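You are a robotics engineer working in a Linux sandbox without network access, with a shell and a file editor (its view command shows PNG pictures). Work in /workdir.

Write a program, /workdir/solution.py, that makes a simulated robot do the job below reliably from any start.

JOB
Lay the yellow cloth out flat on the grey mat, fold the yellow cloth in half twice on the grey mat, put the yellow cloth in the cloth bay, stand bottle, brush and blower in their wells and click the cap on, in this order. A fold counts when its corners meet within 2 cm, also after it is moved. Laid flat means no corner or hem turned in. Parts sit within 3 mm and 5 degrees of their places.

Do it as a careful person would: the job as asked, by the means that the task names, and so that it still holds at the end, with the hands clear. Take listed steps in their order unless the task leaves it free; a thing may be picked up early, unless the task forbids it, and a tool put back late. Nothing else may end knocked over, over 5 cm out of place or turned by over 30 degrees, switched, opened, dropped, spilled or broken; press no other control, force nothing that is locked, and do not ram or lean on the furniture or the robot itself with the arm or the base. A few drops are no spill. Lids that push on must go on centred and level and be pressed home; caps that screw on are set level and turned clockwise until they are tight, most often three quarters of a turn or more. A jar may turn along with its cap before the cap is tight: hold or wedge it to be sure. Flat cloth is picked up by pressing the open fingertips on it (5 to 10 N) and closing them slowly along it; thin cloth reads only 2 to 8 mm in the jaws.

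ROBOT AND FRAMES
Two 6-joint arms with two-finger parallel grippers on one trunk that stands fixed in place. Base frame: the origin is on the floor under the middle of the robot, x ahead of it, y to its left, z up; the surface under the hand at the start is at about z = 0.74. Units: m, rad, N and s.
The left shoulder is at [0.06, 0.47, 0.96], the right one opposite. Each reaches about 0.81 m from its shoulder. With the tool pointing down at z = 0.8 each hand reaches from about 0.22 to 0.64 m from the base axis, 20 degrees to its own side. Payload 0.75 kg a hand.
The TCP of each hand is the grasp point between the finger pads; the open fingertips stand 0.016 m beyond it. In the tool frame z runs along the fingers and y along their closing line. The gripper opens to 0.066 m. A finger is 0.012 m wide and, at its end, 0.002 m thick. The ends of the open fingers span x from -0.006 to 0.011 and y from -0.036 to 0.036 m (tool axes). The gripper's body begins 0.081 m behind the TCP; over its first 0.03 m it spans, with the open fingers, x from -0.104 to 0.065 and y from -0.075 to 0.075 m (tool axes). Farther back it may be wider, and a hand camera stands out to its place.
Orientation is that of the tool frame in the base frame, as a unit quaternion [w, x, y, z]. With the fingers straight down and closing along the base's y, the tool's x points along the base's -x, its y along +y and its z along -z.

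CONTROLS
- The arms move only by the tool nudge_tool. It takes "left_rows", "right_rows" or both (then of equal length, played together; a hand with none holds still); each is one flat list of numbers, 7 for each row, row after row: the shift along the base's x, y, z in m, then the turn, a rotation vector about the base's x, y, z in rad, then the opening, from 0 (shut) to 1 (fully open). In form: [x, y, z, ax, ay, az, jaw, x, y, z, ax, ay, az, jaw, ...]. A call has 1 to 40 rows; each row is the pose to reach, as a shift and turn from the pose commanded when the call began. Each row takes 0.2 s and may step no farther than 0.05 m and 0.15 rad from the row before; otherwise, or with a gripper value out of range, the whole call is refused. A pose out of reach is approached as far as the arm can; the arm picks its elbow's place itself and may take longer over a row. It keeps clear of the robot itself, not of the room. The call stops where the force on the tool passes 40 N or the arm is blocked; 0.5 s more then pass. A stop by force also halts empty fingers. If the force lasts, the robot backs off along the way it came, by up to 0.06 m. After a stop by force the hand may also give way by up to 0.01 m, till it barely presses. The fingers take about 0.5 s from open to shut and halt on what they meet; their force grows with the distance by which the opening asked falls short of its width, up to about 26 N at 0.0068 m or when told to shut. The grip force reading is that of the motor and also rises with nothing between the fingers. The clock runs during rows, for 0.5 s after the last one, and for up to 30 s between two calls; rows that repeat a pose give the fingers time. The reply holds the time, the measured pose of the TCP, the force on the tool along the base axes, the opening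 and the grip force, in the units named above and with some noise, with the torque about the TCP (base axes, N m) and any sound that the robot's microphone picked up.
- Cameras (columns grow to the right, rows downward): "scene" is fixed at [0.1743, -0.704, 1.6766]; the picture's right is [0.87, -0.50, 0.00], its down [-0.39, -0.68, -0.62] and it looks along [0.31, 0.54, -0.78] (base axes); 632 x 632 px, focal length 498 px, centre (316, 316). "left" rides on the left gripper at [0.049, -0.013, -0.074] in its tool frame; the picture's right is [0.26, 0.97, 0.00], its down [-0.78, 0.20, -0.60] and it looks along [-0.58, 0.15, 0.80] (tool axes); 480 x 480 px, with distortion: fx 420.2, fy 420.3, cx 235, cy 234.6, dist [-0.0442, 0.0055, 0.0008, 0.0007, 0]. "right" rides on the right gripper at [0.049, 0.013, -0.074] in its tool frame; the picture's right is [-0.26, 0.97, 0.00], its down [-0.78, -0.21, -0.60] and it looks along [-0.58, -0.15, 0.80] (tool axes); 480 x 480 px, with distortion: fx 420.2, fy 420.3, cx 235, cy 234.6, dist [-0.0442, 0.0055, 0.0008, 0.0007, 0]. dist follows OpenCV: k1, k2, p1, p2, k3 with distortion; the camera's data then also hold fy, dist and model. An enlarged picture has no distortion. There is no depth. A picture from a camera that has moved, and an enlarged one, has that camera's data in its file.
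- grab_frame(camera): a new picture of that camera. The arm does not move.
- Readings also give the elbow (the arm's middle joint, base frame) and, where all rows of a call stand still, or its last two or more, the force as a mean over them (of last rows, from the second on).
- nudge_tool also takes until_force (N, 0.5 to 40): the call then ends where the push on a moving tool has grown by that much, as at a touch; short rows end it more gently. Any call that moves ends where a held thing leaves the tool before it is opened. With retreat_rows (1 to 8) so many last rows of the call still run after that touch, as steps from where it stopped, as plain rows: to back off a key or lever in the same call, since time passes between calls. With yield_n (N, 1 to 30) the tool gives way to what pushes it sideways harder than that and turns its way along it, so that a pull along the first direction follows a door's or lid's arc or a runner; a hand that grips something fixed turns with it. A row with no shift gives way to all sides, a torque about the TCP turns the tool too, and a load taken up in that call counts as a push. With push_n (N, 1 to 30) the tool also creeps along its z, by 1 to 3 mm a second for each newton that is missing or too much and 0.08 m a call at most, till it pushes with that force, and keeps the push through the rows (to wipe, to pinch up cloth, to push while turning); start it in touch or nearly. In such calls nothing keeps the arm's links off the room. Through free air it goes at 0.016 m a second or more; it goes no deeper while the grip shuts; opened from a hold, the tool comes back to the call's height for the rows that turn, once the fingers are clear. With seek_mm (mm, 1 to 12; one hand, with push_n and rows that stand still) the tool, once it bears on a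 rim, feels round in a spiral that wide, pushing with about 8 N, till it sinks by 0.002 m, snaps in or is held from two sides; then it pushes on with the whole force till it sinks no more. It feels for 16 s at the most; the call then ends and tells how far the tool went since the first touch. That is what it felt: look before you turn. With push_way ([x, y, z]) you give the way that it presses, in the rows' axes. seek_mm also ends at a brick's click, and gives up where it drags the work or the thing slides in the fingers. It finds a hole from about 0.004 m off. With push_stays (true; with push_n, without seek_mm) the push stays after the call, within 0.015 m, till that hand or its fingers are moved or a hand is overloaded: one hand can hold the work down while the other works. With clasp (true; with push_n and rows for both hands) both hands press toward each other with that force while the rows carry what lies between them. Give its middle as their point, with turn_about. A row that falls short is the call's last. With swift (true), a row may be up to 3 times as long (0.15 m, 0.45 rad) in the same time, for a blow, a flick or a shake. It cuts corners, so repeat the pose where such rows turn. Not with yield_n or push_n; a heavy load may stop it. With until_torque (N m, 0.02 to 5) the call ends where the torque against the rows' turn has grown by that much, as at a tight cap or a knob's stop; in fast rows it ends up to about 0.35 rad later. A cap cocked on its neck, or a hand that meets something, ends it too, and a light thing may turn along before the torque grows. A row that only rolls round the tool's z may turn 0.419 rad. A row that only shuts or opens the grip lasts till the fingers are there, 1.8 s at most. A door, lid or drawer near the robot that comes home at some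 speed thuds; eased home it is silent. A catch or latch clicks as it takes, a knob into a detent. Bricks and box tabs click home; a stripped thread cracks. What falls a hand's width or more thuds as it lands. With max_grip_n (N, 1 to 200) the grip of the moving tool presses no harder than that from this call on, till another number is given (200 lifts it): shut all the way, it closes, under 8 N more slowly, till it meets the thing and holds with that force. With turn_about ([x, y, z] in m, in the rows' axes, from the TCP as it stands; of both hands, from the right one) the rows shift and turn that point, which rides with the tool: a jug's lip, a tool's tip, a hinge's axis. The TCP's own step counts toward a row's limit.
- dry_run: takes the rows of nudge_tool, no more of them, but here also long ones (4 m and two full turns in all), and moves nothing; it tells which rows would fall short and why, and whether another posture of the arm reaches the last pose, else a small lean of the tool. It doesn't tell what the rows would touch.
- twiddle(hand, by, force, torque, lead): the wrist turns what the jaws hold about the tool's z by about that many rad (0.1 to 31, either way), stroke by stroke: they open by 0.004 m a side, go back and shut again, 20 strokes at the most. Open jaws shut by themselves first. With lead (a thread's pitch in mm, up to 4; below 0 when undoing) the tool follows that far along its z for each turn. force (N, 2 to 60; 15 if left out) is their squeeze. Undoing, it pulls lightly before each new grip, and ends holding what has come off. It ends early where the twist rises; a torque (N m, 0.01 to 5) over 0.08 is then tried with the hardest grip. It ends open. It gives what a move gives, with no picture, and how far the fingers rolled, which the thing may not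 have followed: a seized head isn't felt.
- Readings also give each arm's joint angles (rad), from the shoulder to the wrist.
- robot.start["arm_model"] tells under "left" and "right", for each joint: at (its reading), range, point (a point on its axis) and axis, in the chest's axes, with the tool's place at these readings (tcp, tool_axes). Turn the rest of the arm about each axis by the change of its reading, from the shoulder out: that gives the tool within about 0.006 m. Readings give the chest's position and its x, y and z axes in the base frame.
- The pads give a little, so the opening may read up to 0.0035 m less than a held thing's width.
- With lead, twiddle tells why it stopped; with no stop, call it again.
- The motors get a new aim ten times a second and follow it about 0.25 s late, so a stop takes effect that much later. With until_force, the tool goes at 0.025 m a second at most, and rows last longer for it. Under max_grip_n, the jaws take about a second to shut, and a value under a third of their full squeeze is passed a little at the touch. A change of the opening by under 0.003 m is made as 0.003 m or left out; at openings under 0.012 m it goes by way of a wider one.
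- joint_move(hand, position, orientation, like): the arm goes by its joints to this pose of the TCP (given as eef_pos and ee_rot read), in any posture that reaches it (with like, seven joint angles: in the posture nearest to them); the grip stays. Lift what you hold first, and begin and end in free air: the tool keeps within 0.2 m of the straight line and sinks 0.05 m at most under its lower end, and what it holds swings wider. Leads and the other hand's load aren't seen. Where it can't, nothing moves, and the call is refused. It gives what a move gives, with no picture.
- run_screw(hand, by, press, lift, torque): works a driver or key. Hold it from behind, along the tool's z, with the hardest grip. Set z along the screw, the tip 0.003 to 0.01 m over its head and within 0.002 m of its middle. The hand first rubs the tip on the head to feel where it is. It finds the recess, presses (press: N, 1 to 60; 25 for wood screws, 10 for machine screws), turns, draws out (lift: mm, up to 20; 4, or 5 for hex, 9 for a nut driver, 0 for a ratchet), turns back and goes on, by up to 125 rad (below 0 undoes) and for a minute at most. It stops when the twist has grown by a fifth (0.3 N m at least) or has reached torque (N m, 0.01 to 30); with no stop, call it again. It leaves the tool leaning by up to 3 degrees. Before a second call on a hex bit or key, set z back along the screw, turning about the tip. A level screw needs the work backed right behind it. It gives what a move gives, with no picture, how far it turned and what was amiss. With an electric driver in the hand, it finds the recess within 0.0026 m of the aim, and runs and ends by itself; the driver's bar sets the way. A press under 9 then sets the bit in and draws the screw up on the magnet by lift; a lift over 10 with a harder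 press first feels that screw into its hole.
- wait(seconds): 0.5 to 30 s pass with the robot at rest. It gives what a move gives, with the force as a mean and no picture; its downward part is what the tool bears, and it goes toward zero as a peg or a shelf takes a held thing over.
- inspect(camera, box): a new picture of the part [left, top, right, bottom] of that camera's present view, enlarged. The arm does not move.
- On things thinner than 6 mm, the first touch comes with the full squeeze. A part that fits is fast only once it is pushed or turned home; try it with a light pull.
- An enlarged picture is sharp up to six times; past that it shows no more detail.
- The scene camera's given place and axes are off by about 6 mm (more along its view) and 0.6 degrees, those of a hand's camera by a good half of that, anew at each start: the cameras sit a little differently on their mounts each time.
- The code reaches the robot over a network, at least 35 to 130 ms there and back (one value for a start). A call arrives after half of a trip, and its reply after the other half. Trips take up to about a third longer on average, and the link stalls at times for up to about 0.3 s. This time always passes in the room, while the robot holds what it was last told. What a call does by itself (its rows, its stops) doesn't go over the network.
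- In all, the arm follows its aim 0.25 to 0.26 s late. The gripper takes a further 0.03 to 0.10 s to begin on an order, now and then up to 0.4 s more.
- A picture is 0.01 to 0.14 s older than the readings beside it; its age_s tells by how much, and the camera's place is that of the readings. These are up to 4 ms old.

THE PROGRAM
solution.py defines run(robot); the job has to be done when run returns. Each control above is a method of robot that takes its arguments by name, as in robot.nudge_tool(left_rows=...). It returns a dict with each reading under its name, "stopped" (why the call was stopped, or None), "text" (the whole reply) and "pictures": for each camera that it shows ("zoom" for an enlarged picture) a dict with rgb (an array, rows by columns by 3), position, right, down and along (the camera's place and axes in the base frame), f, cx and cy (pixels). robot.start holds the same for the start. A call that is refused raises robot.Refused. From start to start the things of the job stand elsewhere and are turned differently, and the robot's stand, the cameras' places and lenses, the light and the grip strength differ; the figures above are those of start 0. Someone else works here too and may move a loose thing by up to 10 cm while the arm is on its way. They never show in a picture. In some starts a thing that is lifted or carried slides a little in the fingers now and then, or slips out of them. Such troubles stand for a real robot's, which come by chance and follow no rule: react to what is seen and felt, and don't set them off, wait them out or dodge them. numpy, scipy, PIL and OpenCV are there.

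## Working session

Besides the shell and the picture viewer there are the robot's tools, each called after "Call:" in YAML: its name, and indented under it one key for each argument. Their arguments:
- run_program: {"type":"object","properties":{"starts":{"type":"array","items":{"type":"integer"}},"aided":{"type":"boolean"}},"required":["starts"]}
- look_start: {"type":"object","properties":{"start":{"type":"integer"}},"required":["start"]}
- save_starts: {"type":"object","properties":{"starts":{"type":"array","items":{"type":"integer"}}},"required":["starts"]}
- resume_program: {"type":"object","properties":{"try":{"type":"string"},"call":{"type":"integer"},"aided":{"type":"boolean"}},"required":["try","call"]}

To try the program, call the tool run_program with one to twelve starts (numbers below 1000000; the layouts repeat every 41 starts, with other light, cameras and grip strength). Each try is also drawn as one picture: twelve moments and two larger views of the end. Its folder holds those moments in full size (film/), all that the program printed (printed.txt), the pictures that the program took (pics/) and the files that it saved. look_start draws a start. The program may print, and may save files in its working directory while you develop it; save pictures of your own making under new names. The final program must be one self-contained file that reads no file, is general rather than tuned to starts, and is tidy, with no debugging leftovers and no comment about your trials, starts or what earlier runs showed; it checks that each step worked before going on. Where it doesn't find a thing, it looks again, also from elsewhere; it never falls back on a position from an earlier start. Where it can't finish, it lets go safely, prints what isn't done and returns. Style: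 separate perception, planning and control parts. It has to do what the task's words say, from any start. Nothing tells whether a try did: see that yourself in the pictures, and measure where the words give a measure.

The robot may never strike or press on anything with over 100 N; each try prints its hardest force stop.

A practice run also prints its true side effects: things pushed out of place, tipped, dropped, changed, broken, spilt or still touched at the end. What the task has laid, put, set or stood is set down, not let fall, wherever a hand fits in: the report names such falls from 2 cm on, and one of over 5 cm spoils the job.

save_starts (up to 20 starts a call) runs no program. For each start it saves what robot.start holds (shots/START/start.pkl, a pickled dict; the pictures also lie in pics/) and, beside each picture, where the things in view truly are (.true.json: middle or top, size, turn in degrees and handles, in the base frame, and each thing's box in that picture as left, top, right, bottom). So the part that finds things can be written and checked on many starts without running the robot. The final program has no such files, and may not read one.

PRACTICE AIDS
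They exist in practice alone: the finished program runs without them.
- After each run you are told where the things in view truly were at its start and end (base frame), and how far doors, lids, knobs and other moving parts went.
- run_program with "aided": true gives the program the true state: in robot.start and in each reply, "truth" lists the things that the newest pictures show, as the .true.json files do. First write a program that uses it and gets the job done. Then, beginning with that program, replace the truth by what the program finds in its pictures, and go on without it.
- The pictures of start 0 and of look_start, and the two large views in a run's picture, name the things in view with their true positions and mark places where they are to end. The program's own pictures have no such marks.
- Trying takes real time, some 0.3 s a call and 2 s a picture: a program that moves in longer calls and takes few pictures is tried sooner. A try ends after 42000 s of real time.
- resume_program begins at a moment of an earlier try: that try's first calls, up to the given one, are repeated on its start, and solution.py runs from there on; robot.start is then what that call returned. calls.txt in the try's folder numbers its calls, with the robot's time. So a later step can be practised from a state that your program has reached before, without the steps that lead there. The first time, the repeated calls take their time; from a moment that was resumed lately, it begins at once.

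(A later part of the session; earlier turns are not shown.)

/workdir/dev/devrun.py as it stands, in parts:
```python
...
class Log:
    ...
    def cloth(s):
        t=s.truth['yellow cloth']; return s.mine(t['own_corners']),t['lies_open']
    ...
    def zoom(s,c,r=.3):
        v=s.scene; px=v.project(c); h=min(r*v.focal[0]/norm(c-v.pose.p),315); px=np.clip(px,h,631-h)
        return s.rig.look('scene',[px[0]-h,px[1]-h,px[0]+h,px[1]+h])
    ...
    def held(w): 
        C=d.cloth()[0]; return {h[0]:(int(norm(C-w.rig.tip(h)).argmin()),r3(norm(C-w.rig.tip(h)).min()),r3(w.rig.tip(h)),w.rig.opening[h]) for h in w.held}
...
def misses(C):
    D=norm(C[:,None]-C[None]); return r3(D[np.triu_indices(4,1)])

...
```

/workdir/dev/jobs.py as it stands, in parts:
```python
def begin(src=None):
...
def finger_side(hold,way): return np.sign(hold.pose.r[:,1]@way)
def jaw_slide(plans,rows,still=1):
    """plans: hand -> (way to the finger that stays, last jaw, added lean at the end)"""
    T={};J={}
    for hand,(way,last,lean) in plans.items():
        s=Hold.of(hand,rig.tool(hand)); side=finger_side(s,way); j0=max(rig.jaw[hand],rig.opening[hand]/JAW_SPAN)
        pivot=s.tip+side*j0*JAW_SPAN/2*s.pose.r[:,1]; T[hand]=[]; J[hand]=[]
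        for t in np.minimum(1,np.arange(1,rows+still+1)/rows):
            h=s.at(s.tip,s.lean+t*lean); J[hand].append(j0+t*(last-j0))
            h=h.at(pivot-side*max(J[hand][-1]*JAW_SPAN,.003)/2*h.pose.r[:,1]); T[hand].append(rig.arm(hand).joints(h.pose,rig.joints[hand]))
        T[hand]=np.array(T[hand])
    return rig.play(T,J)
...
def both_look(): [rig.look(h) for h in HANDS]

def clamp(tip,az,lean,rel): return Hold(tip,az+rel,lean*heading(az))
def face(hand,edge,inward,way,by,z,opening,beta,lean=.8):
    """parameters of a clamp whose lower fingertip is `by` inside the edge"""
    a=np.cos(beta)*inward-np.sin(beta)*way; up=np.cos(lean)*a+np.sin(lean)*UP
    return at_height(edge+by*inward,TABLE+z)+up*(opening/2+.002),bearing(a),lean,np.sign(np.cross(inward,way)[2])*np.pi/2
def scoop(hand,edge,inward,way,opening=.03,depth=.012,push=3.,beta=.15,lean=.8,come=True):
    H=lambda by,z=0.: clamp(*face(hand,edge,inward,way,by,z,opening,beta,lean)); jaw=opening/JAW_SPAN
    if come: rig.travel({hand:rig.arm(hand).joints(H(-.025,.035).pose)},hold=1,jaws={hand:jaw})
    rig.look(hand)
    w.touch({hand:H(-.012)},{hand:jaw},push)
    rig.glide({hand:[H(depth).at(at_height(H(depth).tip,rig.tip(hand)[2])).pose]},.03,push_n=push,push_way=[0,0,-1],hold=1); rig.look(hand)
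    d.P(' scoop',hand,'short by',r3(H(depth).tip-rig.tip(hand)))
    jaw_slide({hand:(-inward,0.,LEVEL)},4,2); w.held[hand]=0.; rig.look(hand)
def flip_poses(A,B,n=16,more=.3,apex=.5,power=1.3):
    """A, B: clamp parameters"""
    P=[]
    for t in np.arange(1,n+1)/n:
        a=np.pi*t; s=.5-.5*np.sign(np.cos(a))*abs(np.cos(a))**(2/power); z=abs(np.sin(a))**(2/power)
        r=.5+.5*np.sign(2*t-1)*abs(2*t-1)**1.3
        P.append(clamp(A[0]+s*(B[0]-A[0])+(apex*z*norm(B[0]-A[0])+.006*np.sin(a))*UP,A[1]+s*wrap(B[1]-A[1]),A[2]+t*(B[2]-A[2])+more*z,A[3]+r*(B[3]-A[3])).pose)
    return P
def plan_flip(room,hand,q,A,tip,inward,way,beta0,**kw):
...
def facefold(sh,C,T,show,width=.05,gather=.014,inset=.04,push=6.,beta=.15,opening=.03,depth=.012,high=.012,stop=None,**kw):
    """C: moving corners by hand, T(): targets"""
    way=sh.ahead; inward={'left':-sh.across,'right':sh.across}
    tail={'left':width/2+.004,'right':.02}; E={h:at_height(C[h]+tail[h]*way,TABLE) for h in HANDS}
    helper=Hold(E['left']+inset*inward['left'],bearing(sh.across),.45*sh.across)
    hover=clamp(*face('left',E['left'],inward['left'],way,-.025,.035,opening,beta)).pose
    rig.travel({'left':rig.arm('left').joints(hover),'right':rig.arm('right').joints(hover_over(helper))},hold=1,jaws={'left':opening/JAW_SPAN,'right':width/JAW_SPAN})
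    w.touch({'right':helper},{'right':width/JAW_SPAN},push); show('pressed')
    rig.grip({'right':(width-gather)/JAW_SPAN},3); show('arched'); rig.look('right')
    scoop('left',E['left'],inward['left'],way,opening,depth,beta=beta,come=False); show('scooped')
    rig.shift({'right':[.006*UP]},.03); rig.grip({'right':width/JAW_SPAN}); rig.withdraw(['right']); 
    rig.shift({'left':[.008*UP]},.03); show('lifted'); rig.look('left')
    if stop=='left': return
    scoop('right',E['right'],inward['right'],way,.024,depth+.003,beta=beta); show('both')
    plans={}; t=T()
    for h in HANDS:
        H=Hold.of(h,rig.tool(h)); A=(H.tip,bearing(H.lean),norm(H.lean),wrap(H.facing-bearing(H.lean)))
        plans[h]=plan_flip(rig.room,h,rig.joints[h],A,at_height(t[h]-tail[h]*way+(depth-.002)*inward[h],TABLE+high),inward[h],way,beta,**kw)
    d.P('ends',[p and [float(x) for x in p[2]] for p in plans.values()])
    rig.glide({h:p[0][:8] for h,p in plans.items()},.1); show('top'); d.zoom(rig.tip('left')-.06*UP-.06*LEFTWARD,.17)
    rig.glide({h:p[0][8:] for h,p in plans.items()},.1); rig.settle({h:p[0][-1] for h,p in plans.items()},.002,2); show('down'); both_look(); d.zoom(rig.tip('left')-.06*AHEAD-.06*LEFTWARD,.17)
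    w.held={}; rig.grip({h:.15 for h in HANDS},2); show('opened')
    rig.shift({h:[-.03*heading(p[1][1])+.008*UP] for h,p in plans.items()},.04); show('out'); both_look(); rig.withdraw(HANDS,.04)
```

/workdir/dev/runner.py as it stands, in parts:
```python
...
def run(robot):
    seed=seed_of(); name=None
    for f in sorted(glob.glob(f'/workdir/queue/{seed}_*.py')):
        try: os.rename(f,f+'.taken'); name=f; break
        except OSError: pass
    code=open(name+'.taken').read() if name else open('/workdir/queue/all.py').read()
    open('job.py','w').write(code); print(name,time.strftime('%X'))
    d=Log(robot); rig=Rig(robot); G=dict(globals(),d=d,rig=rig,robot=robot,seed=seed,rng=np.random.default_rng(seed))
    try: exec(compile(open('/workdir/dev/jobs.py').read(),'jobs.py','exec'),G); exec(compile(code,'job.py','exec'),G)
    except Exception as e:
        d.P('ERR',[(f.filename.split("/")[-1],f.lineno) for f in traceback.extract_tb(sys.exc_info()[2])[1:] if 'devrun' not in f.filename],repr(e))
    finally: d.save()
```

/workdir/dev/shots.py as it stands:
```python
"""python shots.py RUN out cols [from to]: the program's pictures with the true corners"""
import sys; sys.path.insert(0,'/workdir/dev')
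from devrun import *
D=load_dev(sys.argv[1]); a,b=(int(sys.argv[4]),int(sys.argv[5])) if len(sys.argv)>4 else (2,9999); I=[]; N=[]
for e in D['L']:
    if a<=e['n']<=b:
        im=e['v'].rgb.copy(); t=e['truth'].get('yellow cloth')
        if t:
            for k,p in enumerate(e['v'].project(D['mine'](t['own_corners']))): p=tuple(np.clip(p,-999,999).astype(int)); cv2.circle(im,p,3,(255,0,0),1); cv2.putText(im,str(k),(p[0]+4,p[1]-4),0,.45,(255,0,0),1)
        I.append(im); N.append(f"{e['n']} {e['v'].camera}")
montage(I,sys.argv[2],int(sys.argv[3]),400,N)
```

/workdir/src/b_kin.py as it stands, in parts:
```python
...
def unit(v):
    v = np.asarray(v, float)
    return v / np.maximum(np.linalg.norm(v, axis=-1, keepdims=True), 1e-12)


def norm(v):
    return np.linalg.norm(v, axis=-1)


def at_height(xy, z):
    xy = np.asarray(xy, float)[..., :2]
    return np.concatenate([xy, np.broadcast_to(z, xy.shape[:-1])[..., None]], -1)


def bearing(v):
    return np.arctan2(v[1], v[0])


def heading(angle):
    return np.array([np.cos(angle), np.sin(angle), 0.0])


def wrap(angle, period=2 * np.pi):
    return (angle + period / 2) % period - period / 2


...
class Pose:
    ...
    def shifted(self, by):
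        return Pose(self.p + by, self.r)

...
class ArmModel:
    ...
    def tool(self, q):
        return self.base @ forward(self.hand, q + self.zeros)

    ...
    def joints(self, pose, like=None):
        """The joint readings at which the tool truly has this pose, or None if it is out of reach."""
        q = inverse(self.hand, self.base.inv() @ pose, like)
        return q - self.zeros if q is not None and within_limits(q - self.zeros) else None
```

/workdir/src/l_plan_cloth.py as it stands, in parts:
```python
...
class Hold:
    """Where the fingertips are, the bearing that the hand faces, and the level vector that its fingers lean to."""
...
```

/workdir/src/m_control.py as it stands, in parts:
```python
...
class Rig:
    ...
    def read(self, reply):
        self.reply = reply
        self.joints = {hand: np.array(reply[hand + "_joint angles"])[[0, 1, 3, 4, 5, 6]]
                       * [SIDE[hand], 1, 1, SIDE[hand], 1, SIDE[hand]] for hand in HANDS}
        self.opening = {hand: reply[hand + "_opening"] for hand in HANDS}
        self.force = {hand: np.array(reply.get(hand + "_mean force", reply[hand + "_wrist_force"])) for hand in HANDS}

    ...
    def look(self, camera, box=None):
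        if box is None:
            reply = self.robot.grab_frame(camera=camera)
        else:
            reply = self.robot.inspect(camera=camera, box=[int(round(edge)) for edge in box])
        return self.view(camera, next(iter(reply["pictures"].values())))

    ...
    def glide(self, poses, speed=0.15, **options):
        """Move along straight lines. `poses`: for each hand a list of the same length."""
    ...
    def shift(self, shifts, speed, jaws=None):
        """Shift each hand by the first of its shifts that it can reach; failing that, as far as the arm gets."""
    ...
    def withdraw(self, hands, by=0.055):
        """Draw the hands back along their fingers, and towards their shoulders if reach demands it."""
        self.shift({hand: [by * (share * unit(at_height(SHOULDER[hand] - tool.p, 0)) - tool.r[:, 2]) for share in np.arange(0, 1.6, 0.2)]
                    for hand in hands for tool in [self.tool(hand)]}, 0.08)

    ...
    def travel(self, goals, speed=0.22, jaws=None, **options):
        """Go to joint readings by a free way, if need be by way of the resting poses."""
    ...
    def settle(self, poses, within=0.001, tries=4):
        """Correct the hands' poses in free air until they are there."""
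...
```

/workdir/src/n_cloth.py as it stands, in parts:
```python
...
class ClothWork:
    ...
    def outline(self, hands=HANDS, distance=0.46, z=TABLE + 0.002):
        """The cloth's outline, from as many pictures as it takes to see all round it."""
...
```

```bash
cd /workdir; python dev/shots.py 040_start2 /tmp/s.png 4 2 99; cat runs/040_start2/trace.txt | cut -c1-220 | tail -24; tail -5 runs/040_start2/calls.txt | cut -c1-200
```

```text
7 155.8 {'left_rows': 13} ('l', [325, 8, 803], [-2, 2, 4], 0.03) ('r', [236, -169, 1010], [2, 2, -4], 0.0655) 
8 158.8 {'right_rows': 12} ('l', [326, 8, 802], [-2, 2, 4], 0.03) ('r', [332, -78, 800], [1, 2, 5], 0.0495) 
9 160.3 {'right_rows': 5} ('l', [326, 8, 801], [-1, 3, 3], 0.03) ('r', [331, -56, 769], [-5, -7, 4], 0.0495) 
10 161.2 {'right_rows': 2} ('l', [326, 8, 801], [-2, 2, 4], 0.03) ('r', [332, -55, 765], [-6, -8, 5], 0.0495) 
11 162.2 {'right_rows': 2} ('l', [326, 8, 801], [-1, 2, 3], 0.03) ('r', [332, -54, 760], [-5, -7, 12], 0.0499) 
12 163.3 {'right_rows': 3, 'push_n': 6.0, 'push_way': [0, 0, -1]} ('l', [326, 9, 801], [-2, 1, 3], 0.03) ('r', [333, -54, 760], [-4, -4, 10], 0.0499) 
13 165.1 {'right_rows': 3} ('l', [326, 9, 801], [-2, 3, 3], 0.03) ('r', [334, -54, 760], [-5, -4, 9], 0.0347) 
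16 166.5 {'left_rows': 4} ('l', [321, -4, 777], [-6, 9, 4], 0.03) ('r', [334, -54, 760], [-4, -4, 9], 0.0347) 
17 167.5 {'left_rows': 2} ('l', [322, -4, 774], [-8, 7, 5], 0.03) ('r', [334, -54, 760], [-4, -5, 8], 0.0347) 
18 168.4 {'left_rows': 2} ('l', [323, -4, 765], [-7, 8, 6], 0.03) ('r', [334, -54, 760], [-4, -4, 8], 0.0347) 
19 169.6 {'left_rows': 3, 'push_n': 3.0, 'push_way': [0, 0, -1]} ('l', [323, -5, 760], [-8, 11, 9], 0.03) ('r', [334, -54, 760], [-4, -3, 9], 0.0347) 
20 171.1 {'left_rows': 5, 'push_n': 3.0, 'push_way': [0, 0, -1]} ('l', [325, -26, 760], [-6, 11, 8], 0.03) ('r', [334, -54, 760], [-4, -4, 9], 0.0347) 
22 172.9 {'left_rows': 6} ('l', [323, -23, 753], [3, -4, 5], 0.0023) ('r', [334, -53, 760], [-3, -4, 8], 0.0347) 
24 173.7 {'right_rows': 1} ('l', [322, -23, 753], [1, -5, 6], 0.0023) ('r', [332, -56, 760], [6, 8, -6], 0.0347) 
25 175.3 {'right_rows': 1} ('l', [322, -23, 753], [1, -4, 7], 0.0023) ('r', [332, -56, 760], [-2, -2, 0], 0.0495) 
26 177.1 {'right_rows': 6} ('l', [322, -22, 753], [1, -2, 6], 0.0023) ('r', [330, -79, 808], [7, 9, -7], 0.0495) 
27 178.0 {'left_rows': 2} ('l', [322, -18, 754], [7, -10, -7], 0.0023) ('r', [330, -80, 808], [6, 9, -6], 0.0495) 
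29 182.3 {'right_rows': 18} ('l', [322, -18, 754], [5, -8, -7], 0.0023) ('r', [330, -184, 799], [-6, -3, 6], 0.0238) 
31 183.5 {'right_rows': 3} ('l', [322, -18, 754], [6, -8, -7], 0.0023) ('r', [327, -172, 778], [-5, -4, 5], 0.0238) 
32 184.4 {'right_rows': 2} ('l', [322, -18, 755], [5, -7, -7], 0.0023) ('r', [329, -171, 775], [-7, -3, 5], 0.0238) 
33 185.4 {'right_rows': 2} ('l', [322, -17, 755], [5, -6, -6], 0.0023) ('r', [330, -171, 765], [0, 0, 4], 0.0238) 
34 186.6 {'right_rows': 3, 'push_n': 3.0, 'push_way': [0, 0, -1]} ('l', [322, -17, 755], [5, -6, -6], 0.0023) ('r', [330, -172, 764], [-5, -6, 16], 0.023) 
35 188.4 {'right_rows': 6, 'push_n': 3.0, 'push_way': [0, 0, -1]} ('l', [322, -18, 755], [4, -5, -6], 0.0023) ('r', [328, -146, 768], [-6, -4, 6], 0.0238) 
37 190.2 {'right_rows': 6} ('l', [322, -17, 756], [4, -5, -6], 0.0023) ('r', [328, -153, 760], [4, 2, 3], 0.009) 
124 186.6 s nudge_tool
125 188.4 s nudge_tool
126 188.4 s grab_frame
127 190.2 s nudge_tool
128 190.2 s grab_frame
```

View /tmp/s.png

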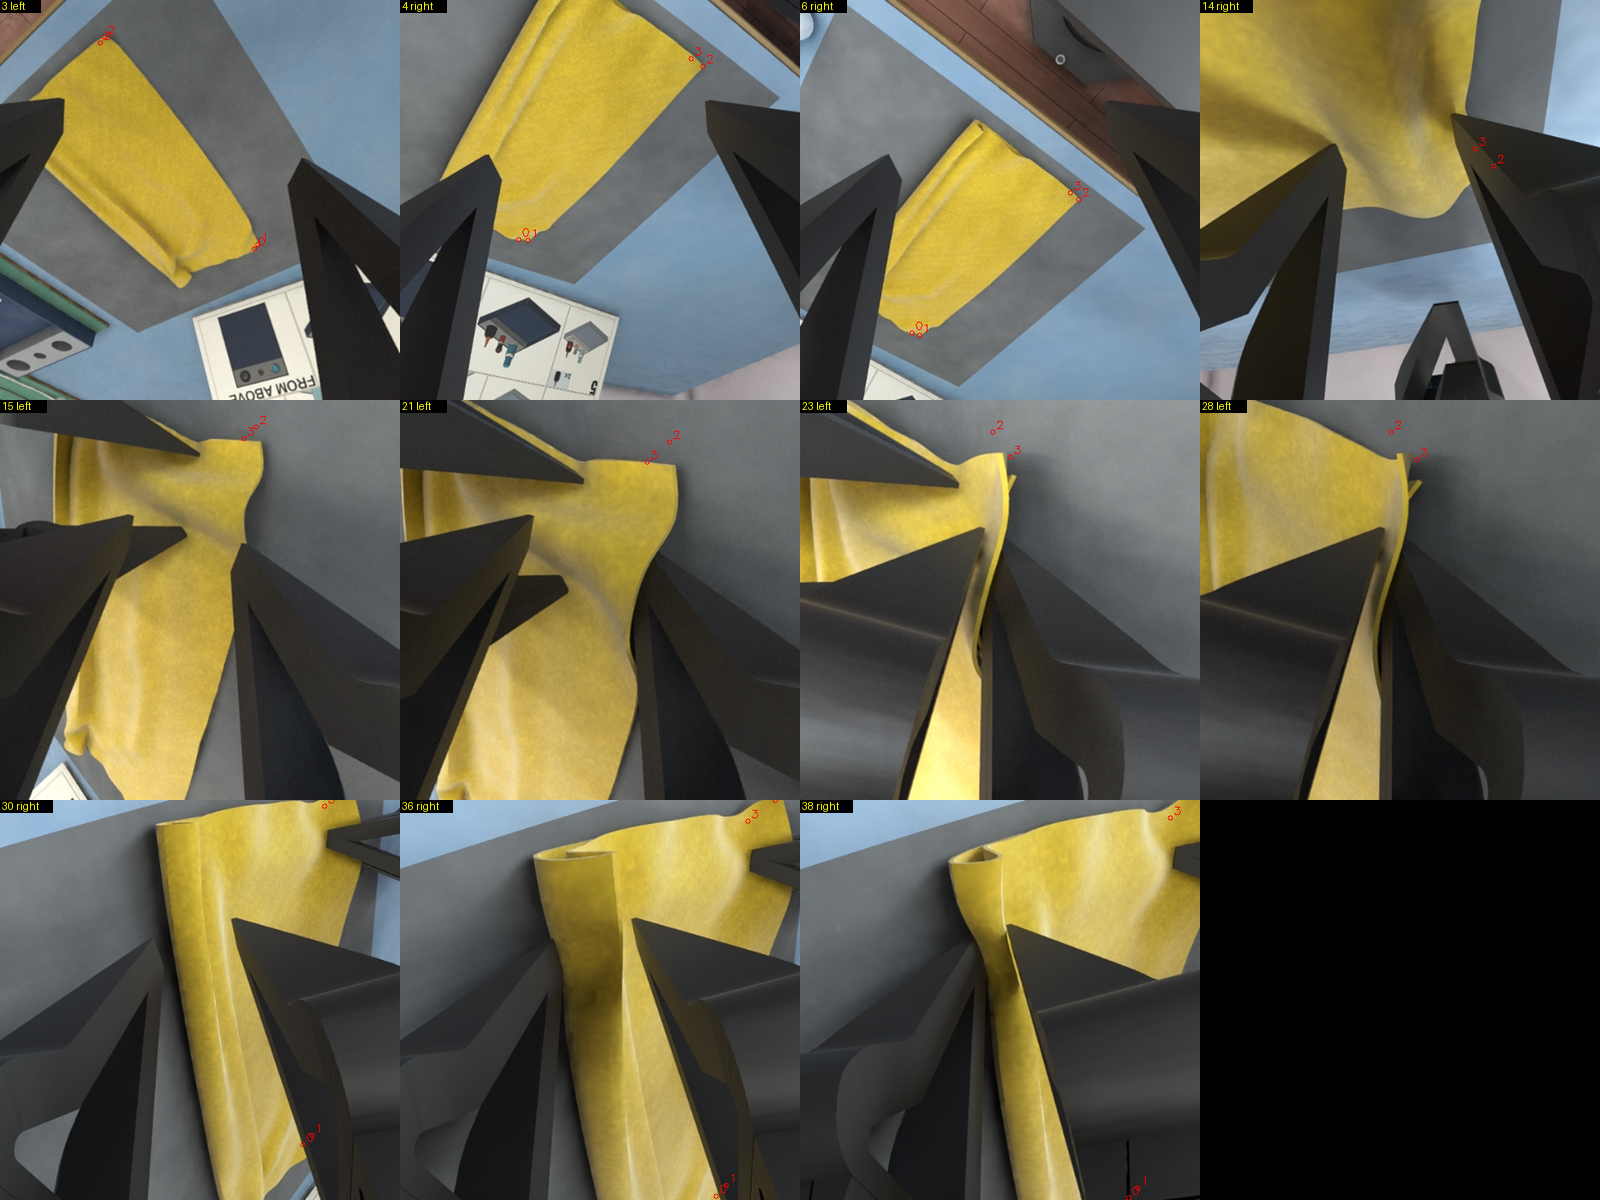

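```bash
cd /workdir; python - <<'E'
s=open('dev/jobs.py').read()
s=s.replace("""    plans={}; t=T()
""","""    turn_over(sh,T,show,tail,beta,depth,high,**kw)
def turn_over(sh,T,show,tail,beta=.15,depth=.012,high=.012,pull=LEVEL,**kw):
    way=sh.ahead; inward={'left':-sh.across,'right':sh.across}
    rig.glide({h:[rig.tool(h).shifted(.008*UP),rig.tool(h).shifted(pull+.008*UP)] for h in HANDS},.05); show('pulled')
    plans={}; t=T()
""")
open('dev/jobs.py','w').write(s)
E
cat > queue/2_a.py <<'E'
begin(2); K0=d.cloth()[0]; far=np.array([0,1]); near=np.array([3,2]); w.held={h:0. for h in HANDS}
class sh: ahead=unit([317,-19,0]); across=np.cross(UP,ahead)
def show(what):
    K=d.cloth()[0]; m=K[far].mean(0)*[1,1,0]+[0,0,TABLE]; R=np.array([sh.ahead,sh.across,UP]).T
    d.P(what,'far',r3((K[far]-m)@R),'near',r3((K[near]-m)@R),'at',r3(m[:2]),'max',max(misses(K)),[rig.opening[h] for h in HANDS])
def T():
    m=at_height(d.cloth()[0][far].mean(0),TABLE); return {'left':m+.003*sh.across,'right':m-.143*sh.across}
turn_over(sh,T,show,{'left':.024,'right':.02},pull=np.array([-.035,.02,0]))
w.middle=d.cloth()[0].mean(0)-.08*AHEAD-.08*LEFTWARD; w.outline(distance=.3); show('end')
E
```

```text
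(no output)
```

Call:
resume_program:
  try: "040_start2"
  call: 128
  aided: true

```text
start 2: the program ran to its end; ended at 216 s after 18 calls; force stops 0; side effects: none; picture: runs/041_start2/film.png
truly, at the start (base frame, m): yellow cloth middle [0.498, 0.123, 0.76], its own corners [[0.409, 0.2, 0.75], [0.433, 0.126, 0.741], [0.521, 0.012, 0.742], [0.519, 0.205, 0.752]], 24% lying open; cloth bay top [0.473, -0.47, 0.752], turned -90.0 degrees; screen cleaner bottle middle [0.323, -0.343, 0.799], turned 158.0 degrees; red vent brush middle [0.329, -0.498, 0.79], turned -90.0 degrees; black dust blower middle [0.329, -0.565, 0.798], turned -90.0 degrees; blue spray cap middle [0.329, -0.44, 0.762], turned -90.0 degrees; cleaning board middle [0.467, -0.47, 0.744], turned -90.0 degrees; blue cleaning case middle [0.502, -0.47, 0.762], turned -90.0 degrees; white lead plug middle [0.596, -0.643, 0.752], turned 0.0 degrees
truly, at the end (base frame, m): yellow cloth middle [0.487, -0.057, 0.748], its own corners [[0.596, -0.034, 0.741], [0.593, -0.021, 0.744], [0.575, -0.01, 0.742], [0.561, -0.022, 0.759]], 28% lying open; grey mat top [0.485, -0.12, 0.74], turned -90.0 degrees; cloth bay top [0.473, -0.47, 0.752], turned -90.0 degrees; screen cleaner bottle middle [0.323, -0.343, 0.799], turned 158.0 degrees; red vent brush middle [0.329, -0.498, 0.79], turned -90.0 degrees; black dust blower middle [0.329, -0.565, 0.798], turned -90.0 degrees; blue spray cap middle [0.329, -0.44, 0.762], turned -90.0 degrees; cleaning board middle [0.467, -0.47, 0.744], turned -90.0 degrees; blue cleaning case middle [0.502, -0.47, 0.762], turned -90.0 degrees; leaflet middle [0.814, -0.009, 0.873], turned -95.0 degrees
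/workdir/queue/2_a.py 13:26:39
[192] pulled far [[5, -5, 1], [-5, 5, 5]] near [[-305, 14, 18], [-312, 16, 34]] at [583, -27] max 319 [0.0023, 0.009]
[192] ends [[0.5, 0.95, 0.4], [0.1, 0.85, 0.0]]
[195] top far [[3, -6, 1], [-3, 6, 4]] near [[-257, 19, 99], [-263, 12, 120]] at [590, -34] max 292 [0.0023, 0.0]
[202] down far [[1, -7, 1], [-1, 7, 6]] near [[-26, -4, 23], [-28, 24, 21]] at [602, -40] max 47 [0.0023, 0.0]
[204] opened far [[1, -7, 1], [-1, 7, 4]] near [[-30, -3, 22], [-20, 19, 15]] at [602, -39] max 38 [0.0097, 0.0101]
[205] out far [[2, -6, 1], [-2, 6, 4]] near [[-34, 0, 21], [-21, 16, 4]] at [598, -23] max 41 [0.0097, 0.0101]
[216] end far [[2, -6, 1], [-2, 6, 4]] near [[-34, 4, 19], [-20, 16, 2]] at [597, -31] max 41 [0.0655, 0.0659]
real 180
```

```bash
cd /workdir; python dev/shots.py 041_start2 /tmp/s.png 4 2 99; cat runs/041_start2/trace.txt | cut -c1-220 | head -12
```

```text
2 191.9 {'left_rows': 5, 'right_rows': 5} ('l', [290, 1, 771], [8, -9, -8], 0.0023) ('r', [290, -138, 759], [7, 3, -8], 0.009) 
3 194.9 {'left_rows': 16, 'right_rows': 16} ('l', [335, -2, 839], [1, -1, -1], 0.0023) ('r', [339, -146, 835], [2, 0, 0], 0.0) stopped in row 9 (right hand): the held thing left the tool; the commanded pose is now the me
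5 199.8 {'left_rows': 21, 'right_rows': 21} ('l', [533, -35, 760], [-10, 9, 8], 0.0023) ('r', [548, -171, 769], [-11, -4, 5], 0.0) 
6 200.7 {'left_rows': 2, 'right_rows': 2} ('l', [534, -35, 758], [-10, 7, 8], 0.0023) ('r', [548, -171, 766], [3, -1, 4], 0.0) 
7 201.8 {'left_rows': 2} ('l', [537, -36, 756], [-6, 6, 7], 0.0023) ('r', [548, -171, 765], [2, 0, 4], 0.0) 
11 203.9 {'left_rows': 2, 'right_rows': 2} ('l', [538, -35, 755], [-6, 6, 8], 0.0097) ('r', [548, -171, 764], [-3, -1, 1], 0.0101) 
12 205.3 {'left_rows': 4, 'right_rows': 4} ('l', [524, -7, 758], [10, -9, -9], 0.0097) ('r', [541, -199, 768], [11, 4, -9], 0.0101) 
15 207.1 {'left_rows': 5, 'right_rows': 5} ('l', [509, 22, 782], [7, -6, -8], 0.0097) ('r', [535, -229, 794], [12, 2, -8], 0.0101) 
16 215.7 {'left_rows': 38, 'right_rows': 38} ('l', [387, -8, 921], [-11, 17, -3], 0.0655) ('r', [354, -189, 901], [8, 8, -4], 0.0659) 
```

View /tmp/s.png

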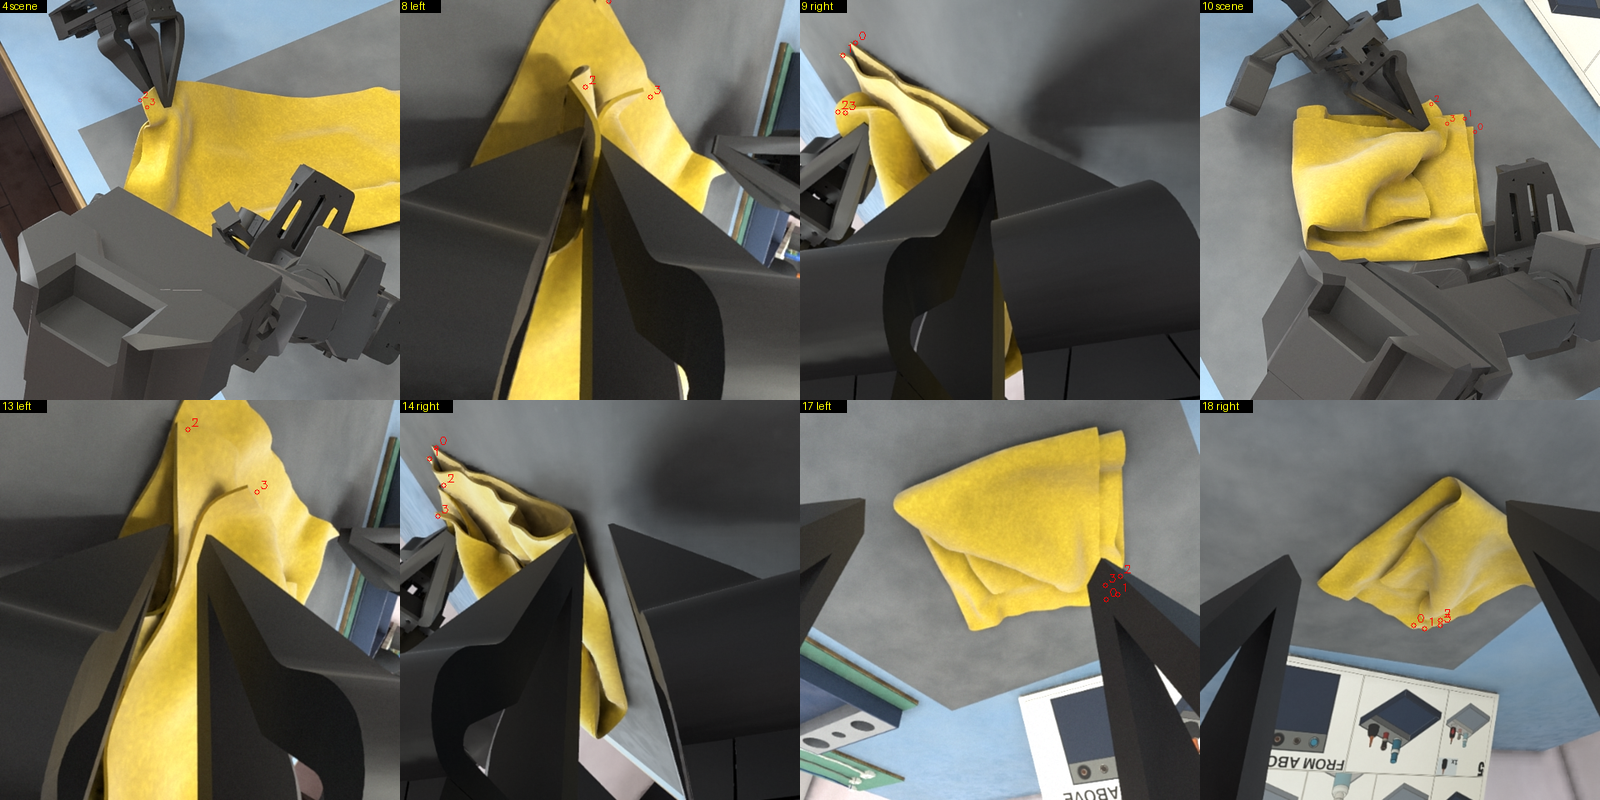

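```bash
cd /workdir; python - <<'E'
s=open('dev/jobs.py').read()
a=s.index('def scoop('); b=s.index('def flip_poses')
s=s[:a]+'''def scoop(hand,edge,inward,way,opening=.03,depth=.012,sink=.004,beta=.15,lean=.8,come=True,before=.014):
    H=lambda by,z=0.: clamp(*face(hand,edge,inward,way,by,z,opening,beta,lean)); jaw=opening/JAW_SPAN
    if come: rig.travel({hand:rig.arm(hand).joints(H(-.025,.035).pose)},hold=1,jaws={hand:jaw})
    rig.glide({hand:[H(-before,.012).pose]},.08); rig.glide({hand:[H(-before,-sink).pose]},.04)
    z=rig.tip(hand)[2]-H(0).tip[2]; d.P(' touched at',r3(z),r3(rig.force[hand]/1000))
    if z<-sink+.0015: rig.glide({hand:[H(-before,z-sink).pose]},.04); z=rig.tip(hand)[2]-H(0).tip[2]; d.P(' touched at',r3(z),r3(rig.force[hand]/1000))
    rig.glide({hand:[H(depth,z).pose]},.03); rig.look(hand)
    d.P(' scoop',hand,'short by',r3(H(depth,z).tip-rig.tip(hand)),r3(rig.force[hand]/1000))
    jaw_slide({hand:(-inward,0.,LEVEL)},4,2,rise=sink+.003); w.held[hand]=0.; rig.look(hand)
'''+s[b:]
s=s.replace("def jaw_slide(plans,rows,still=1):","def jaw_slide(plans,rows,still=1,rise=0.):").replace("h=h.at(pivot-side*max","h=h.at(pivot+t*t*rise*UP-side*max")
a=s.index('def turn_over(')
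s=s[:a]+'''def params(h):
    H=Hold.of(h,rig.tool(h)); return (H.tip,bearing(H.lean),norm(H.lean),wrap(H.facing-bearing(H.lean)))
def turn_over(sh,T,show,tail,beta=.15,depth={'left':.012,'right':.02},high=.02,pull=LEVEL,wide=.02,cut=13,**kw):
    way=sh.ahead; inward={'left':-sh.across,'right':sh.across}
    rig.glide({h:[rig.tool(h).shifted(.008*UP),rig.tool(h).shifted(pull+.008*UP)] for h in HANDS},.05); show('pulled')
    def goal(h): return at_height(T()[h]-tail[h]*way+depth[h]*inward[h],TABLE+high)
    plans={h:plan_flip(rig.room,h,rig.joints[h],params(h),goal(h),inward[h],way,beta,**kw) for h in HANDS}
    d.P('ends',[p and [float(x) for x in p[2]] for p in plans.values()])
    rig.glide({h:p[0][:8] for h,p in plans.items()},.1); show('top'); d.zoom(rig.tip('left')-.06*UP-.06*LEFTWARD,.17)
    rig.glide({h:p[0][8:cut] for h,p in plans.items()},.1); show('late'); both_look(); d.zoom(rig.tip('left')-.06*LEFTWARD-.04*UP,.17)
    fix={h:goal(h)-p[1][0] for h,p in plans.items()}
    rig.glide({h:[x.shifted(fix[h]) for x in p[0][cut:]] for h,p in plans.items()},.06); rig.settle({h:p[0][-1].shifted(fix[h]) for h,p in plans.items()},.002,2); show('down'); both_look(); d.zoom(rig.tip('left')-.06*AHEAD-.06*LEFTWARD,.17)
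    w.held={}; jaw_slide({h:(-inward[h],wide/JAW_SPAN,LEVEL) for h in HANDS},3,1); show('opened')
    rig.shift({h:[-.035*heading(p[1][1])+.006*UP] for h,p in plans.items()},.04); show('out'); both_look(); rig.withdraw(HANDS,.04)
'''
open('dev/jobs.py','w').write(s)
E
cat > queue/2_a.py <<'E'
begin(2); K0=d.cloth()[0]; far=np.array([0,1]); near=np.array([3,2]); w.held={'left':0.}
class sh: ahead=unit([317,-19,0]); across=np.cross(UP,ahead)
def show(what):
    K=d.cloth()[0]; m=K[far].mean(0)*[1,1,0]+[0,0,TABLE]; R=np.array([sh.ahead,sh.across,UP]).T
    d.P(what,'far',r3((K[far]-m)@R),'near',r3((K[near]-m)@R),'at',r3(m[:2]),'max',max(misses(K)),[rig.opening[h] for h in HANDS])
def T():
    m=at_height(d.cloth()[0][far].mean(0),TABLE); return {'left':m+.003*sh.across,'right':m-.143*sh.across}
scoop('right',np.array([.306,-.159,TABLE])+.02*sh.ahead,sh.across,sh.ahead,.034,.026); show('both')
turn_over(sh,T,show,{'left':.024,'right':.02},pull=np.array([-.05,.04,0]))
w.middle=d.cloth()[0].mean(0)-.08*AHEAD-.08*LEFTWARD; w.outline(distance=.3); show('end')
E
```

```text
(no output)
```

Call:
resume_program:
  try: "040_start2"
  call: 118
  aided: true

```text
start 2: the program ran to its end; ended at 214 s after 29 calls; force stops 1, the hardest at 46 N; side effects: none; picture: runs/042_start2/film.png
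truly, at the start (base frame, m): yellow cloth middle [0.498, 0.123, 0.76], its own corners [[0.409, 0.2, 0.75], [0.433, 0.126, 0.741], [0.521, 0.012, 0.742], [0.519, 0.205, 0.752]], 24% lying open; cloth bay top [0.473, -0.47, 0.752], turned -90.0 degrees; screen cleaner bottle middle [0.323, -0.343, 0.799], turned 158.0 degrees; red vent brush middle [0.329, -0.498, 0.79], turned -90.0 degrees; black dust blower middle [0.329, -0.565, 0.798], turned -90.0 degrees; blue spray cap middle [0.329, -0.44, 0.762], turned -90.0 degrees; cleaning board middle [0.467, -0.47, 0.744], turned -90.0 degrees; blue cleaning case middle [0.502, -0.47, 0.762], turned -90.0 degrees; white lead plug middle [0.596, -0.643, 0.752], turned 0.0 degrees
truly, at the end (base frame, m): yellow cloth middle [0.482, -0.037, 0.748], its own corners [[0.581, -0.018, 0.741], [0.577, -0.005, 0.743], [0.583, -0.008, 0.741], [0.566, -0.017, 0.762]], 25% lying open; grey mat top [0.485, -0.12, 0.74], turned -90.0 degrees; cloth bay top [0.473, -0.47, 0.752], turned -90.0 degrees; screen cleaner bottle middle [0.323, -0.343, 0.799], turned 158.0 degrees; red vent brush middle [0.329, -0.498, 0.79], turned -90.0 degrees; black dust blower middle [0.329, -0.565, 0.798], turned -90.0 degrees; blue spray cap middle [0.329, -0.44, 0.762], turned -90.0 degrees; cleaning board middle [0.467, -0.47, 0.744], turned -90.0 degrees; blue cleaning case middle [0.502, -0.47, 0.762], turned -90.0 degrees; leaflet middle [0.814, -0.009, 0.873], turned -95.0 degrees
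/workdir/queue/2_a.py 13:36:05
[185]  touched at 0 [-12, -10, 16]
[186]  scoop right short by [2, 38, 0] [-10, -16, 15]
[188] both far [[5, -5, 1], [-5, 5, 5]] near [[-306, 3, 5], [-315, 7, 16]] at [617, -35] max 320 [0.0023, 0.0]
[190] pulled far [[5, -5, 1], [-5, 5, 5]] near [[-308, 10, 7], [-315, 11, 22]] at [567, 0] max 321 [0.0023, 0.0]
[190] ends [[0.2, 0.95, 0.2], [0.1, 0.85, 0.0]]
[194] top far [[3, -6, 1], [-3, 6, 4]] near [[-183, 10, 163], [-166, 7, 182]] at [581, -9] max 248 [0.0023, 0.0]
[196] late far [[3, -6, 1], [-3, 6, 4]] near [[-74, 1, 92], [-51, 12, 90]] at [581, -9] max 119 [0.0023, 0.0]
[201] down far [[3, -6, 1], [-3, 6, 4]] near [[-18, -10, 32], [-10, 10, 20]] at [582, -8] max 37 [0.0023, 0.0]
[202] opened far [[3, -6, 1], [-3, 6, 4]] near [[-16, -9, 30], [-4, 9, 19]] at [582, -9] max 35 [0.0195, 0.0195]
[204] out far [[2, -6, 1], [-2, 6, 3]] near [[-13, -6, 22], [4, 4, 1]] at [583, -8] max 28 [0.0195, 0.0195]
[214] end far [[2, -6, 1], [-2, 6, 3]] near [[-13, -6, 22], [4, 4, 1]] at [582, -15] max 28 [0.0655, 0.0659]
real 293
```

```bash
cd /workdir; python dev/shots.py 042_start2 /tmp/s.png 4 2 99
```

```text
(no output)
```

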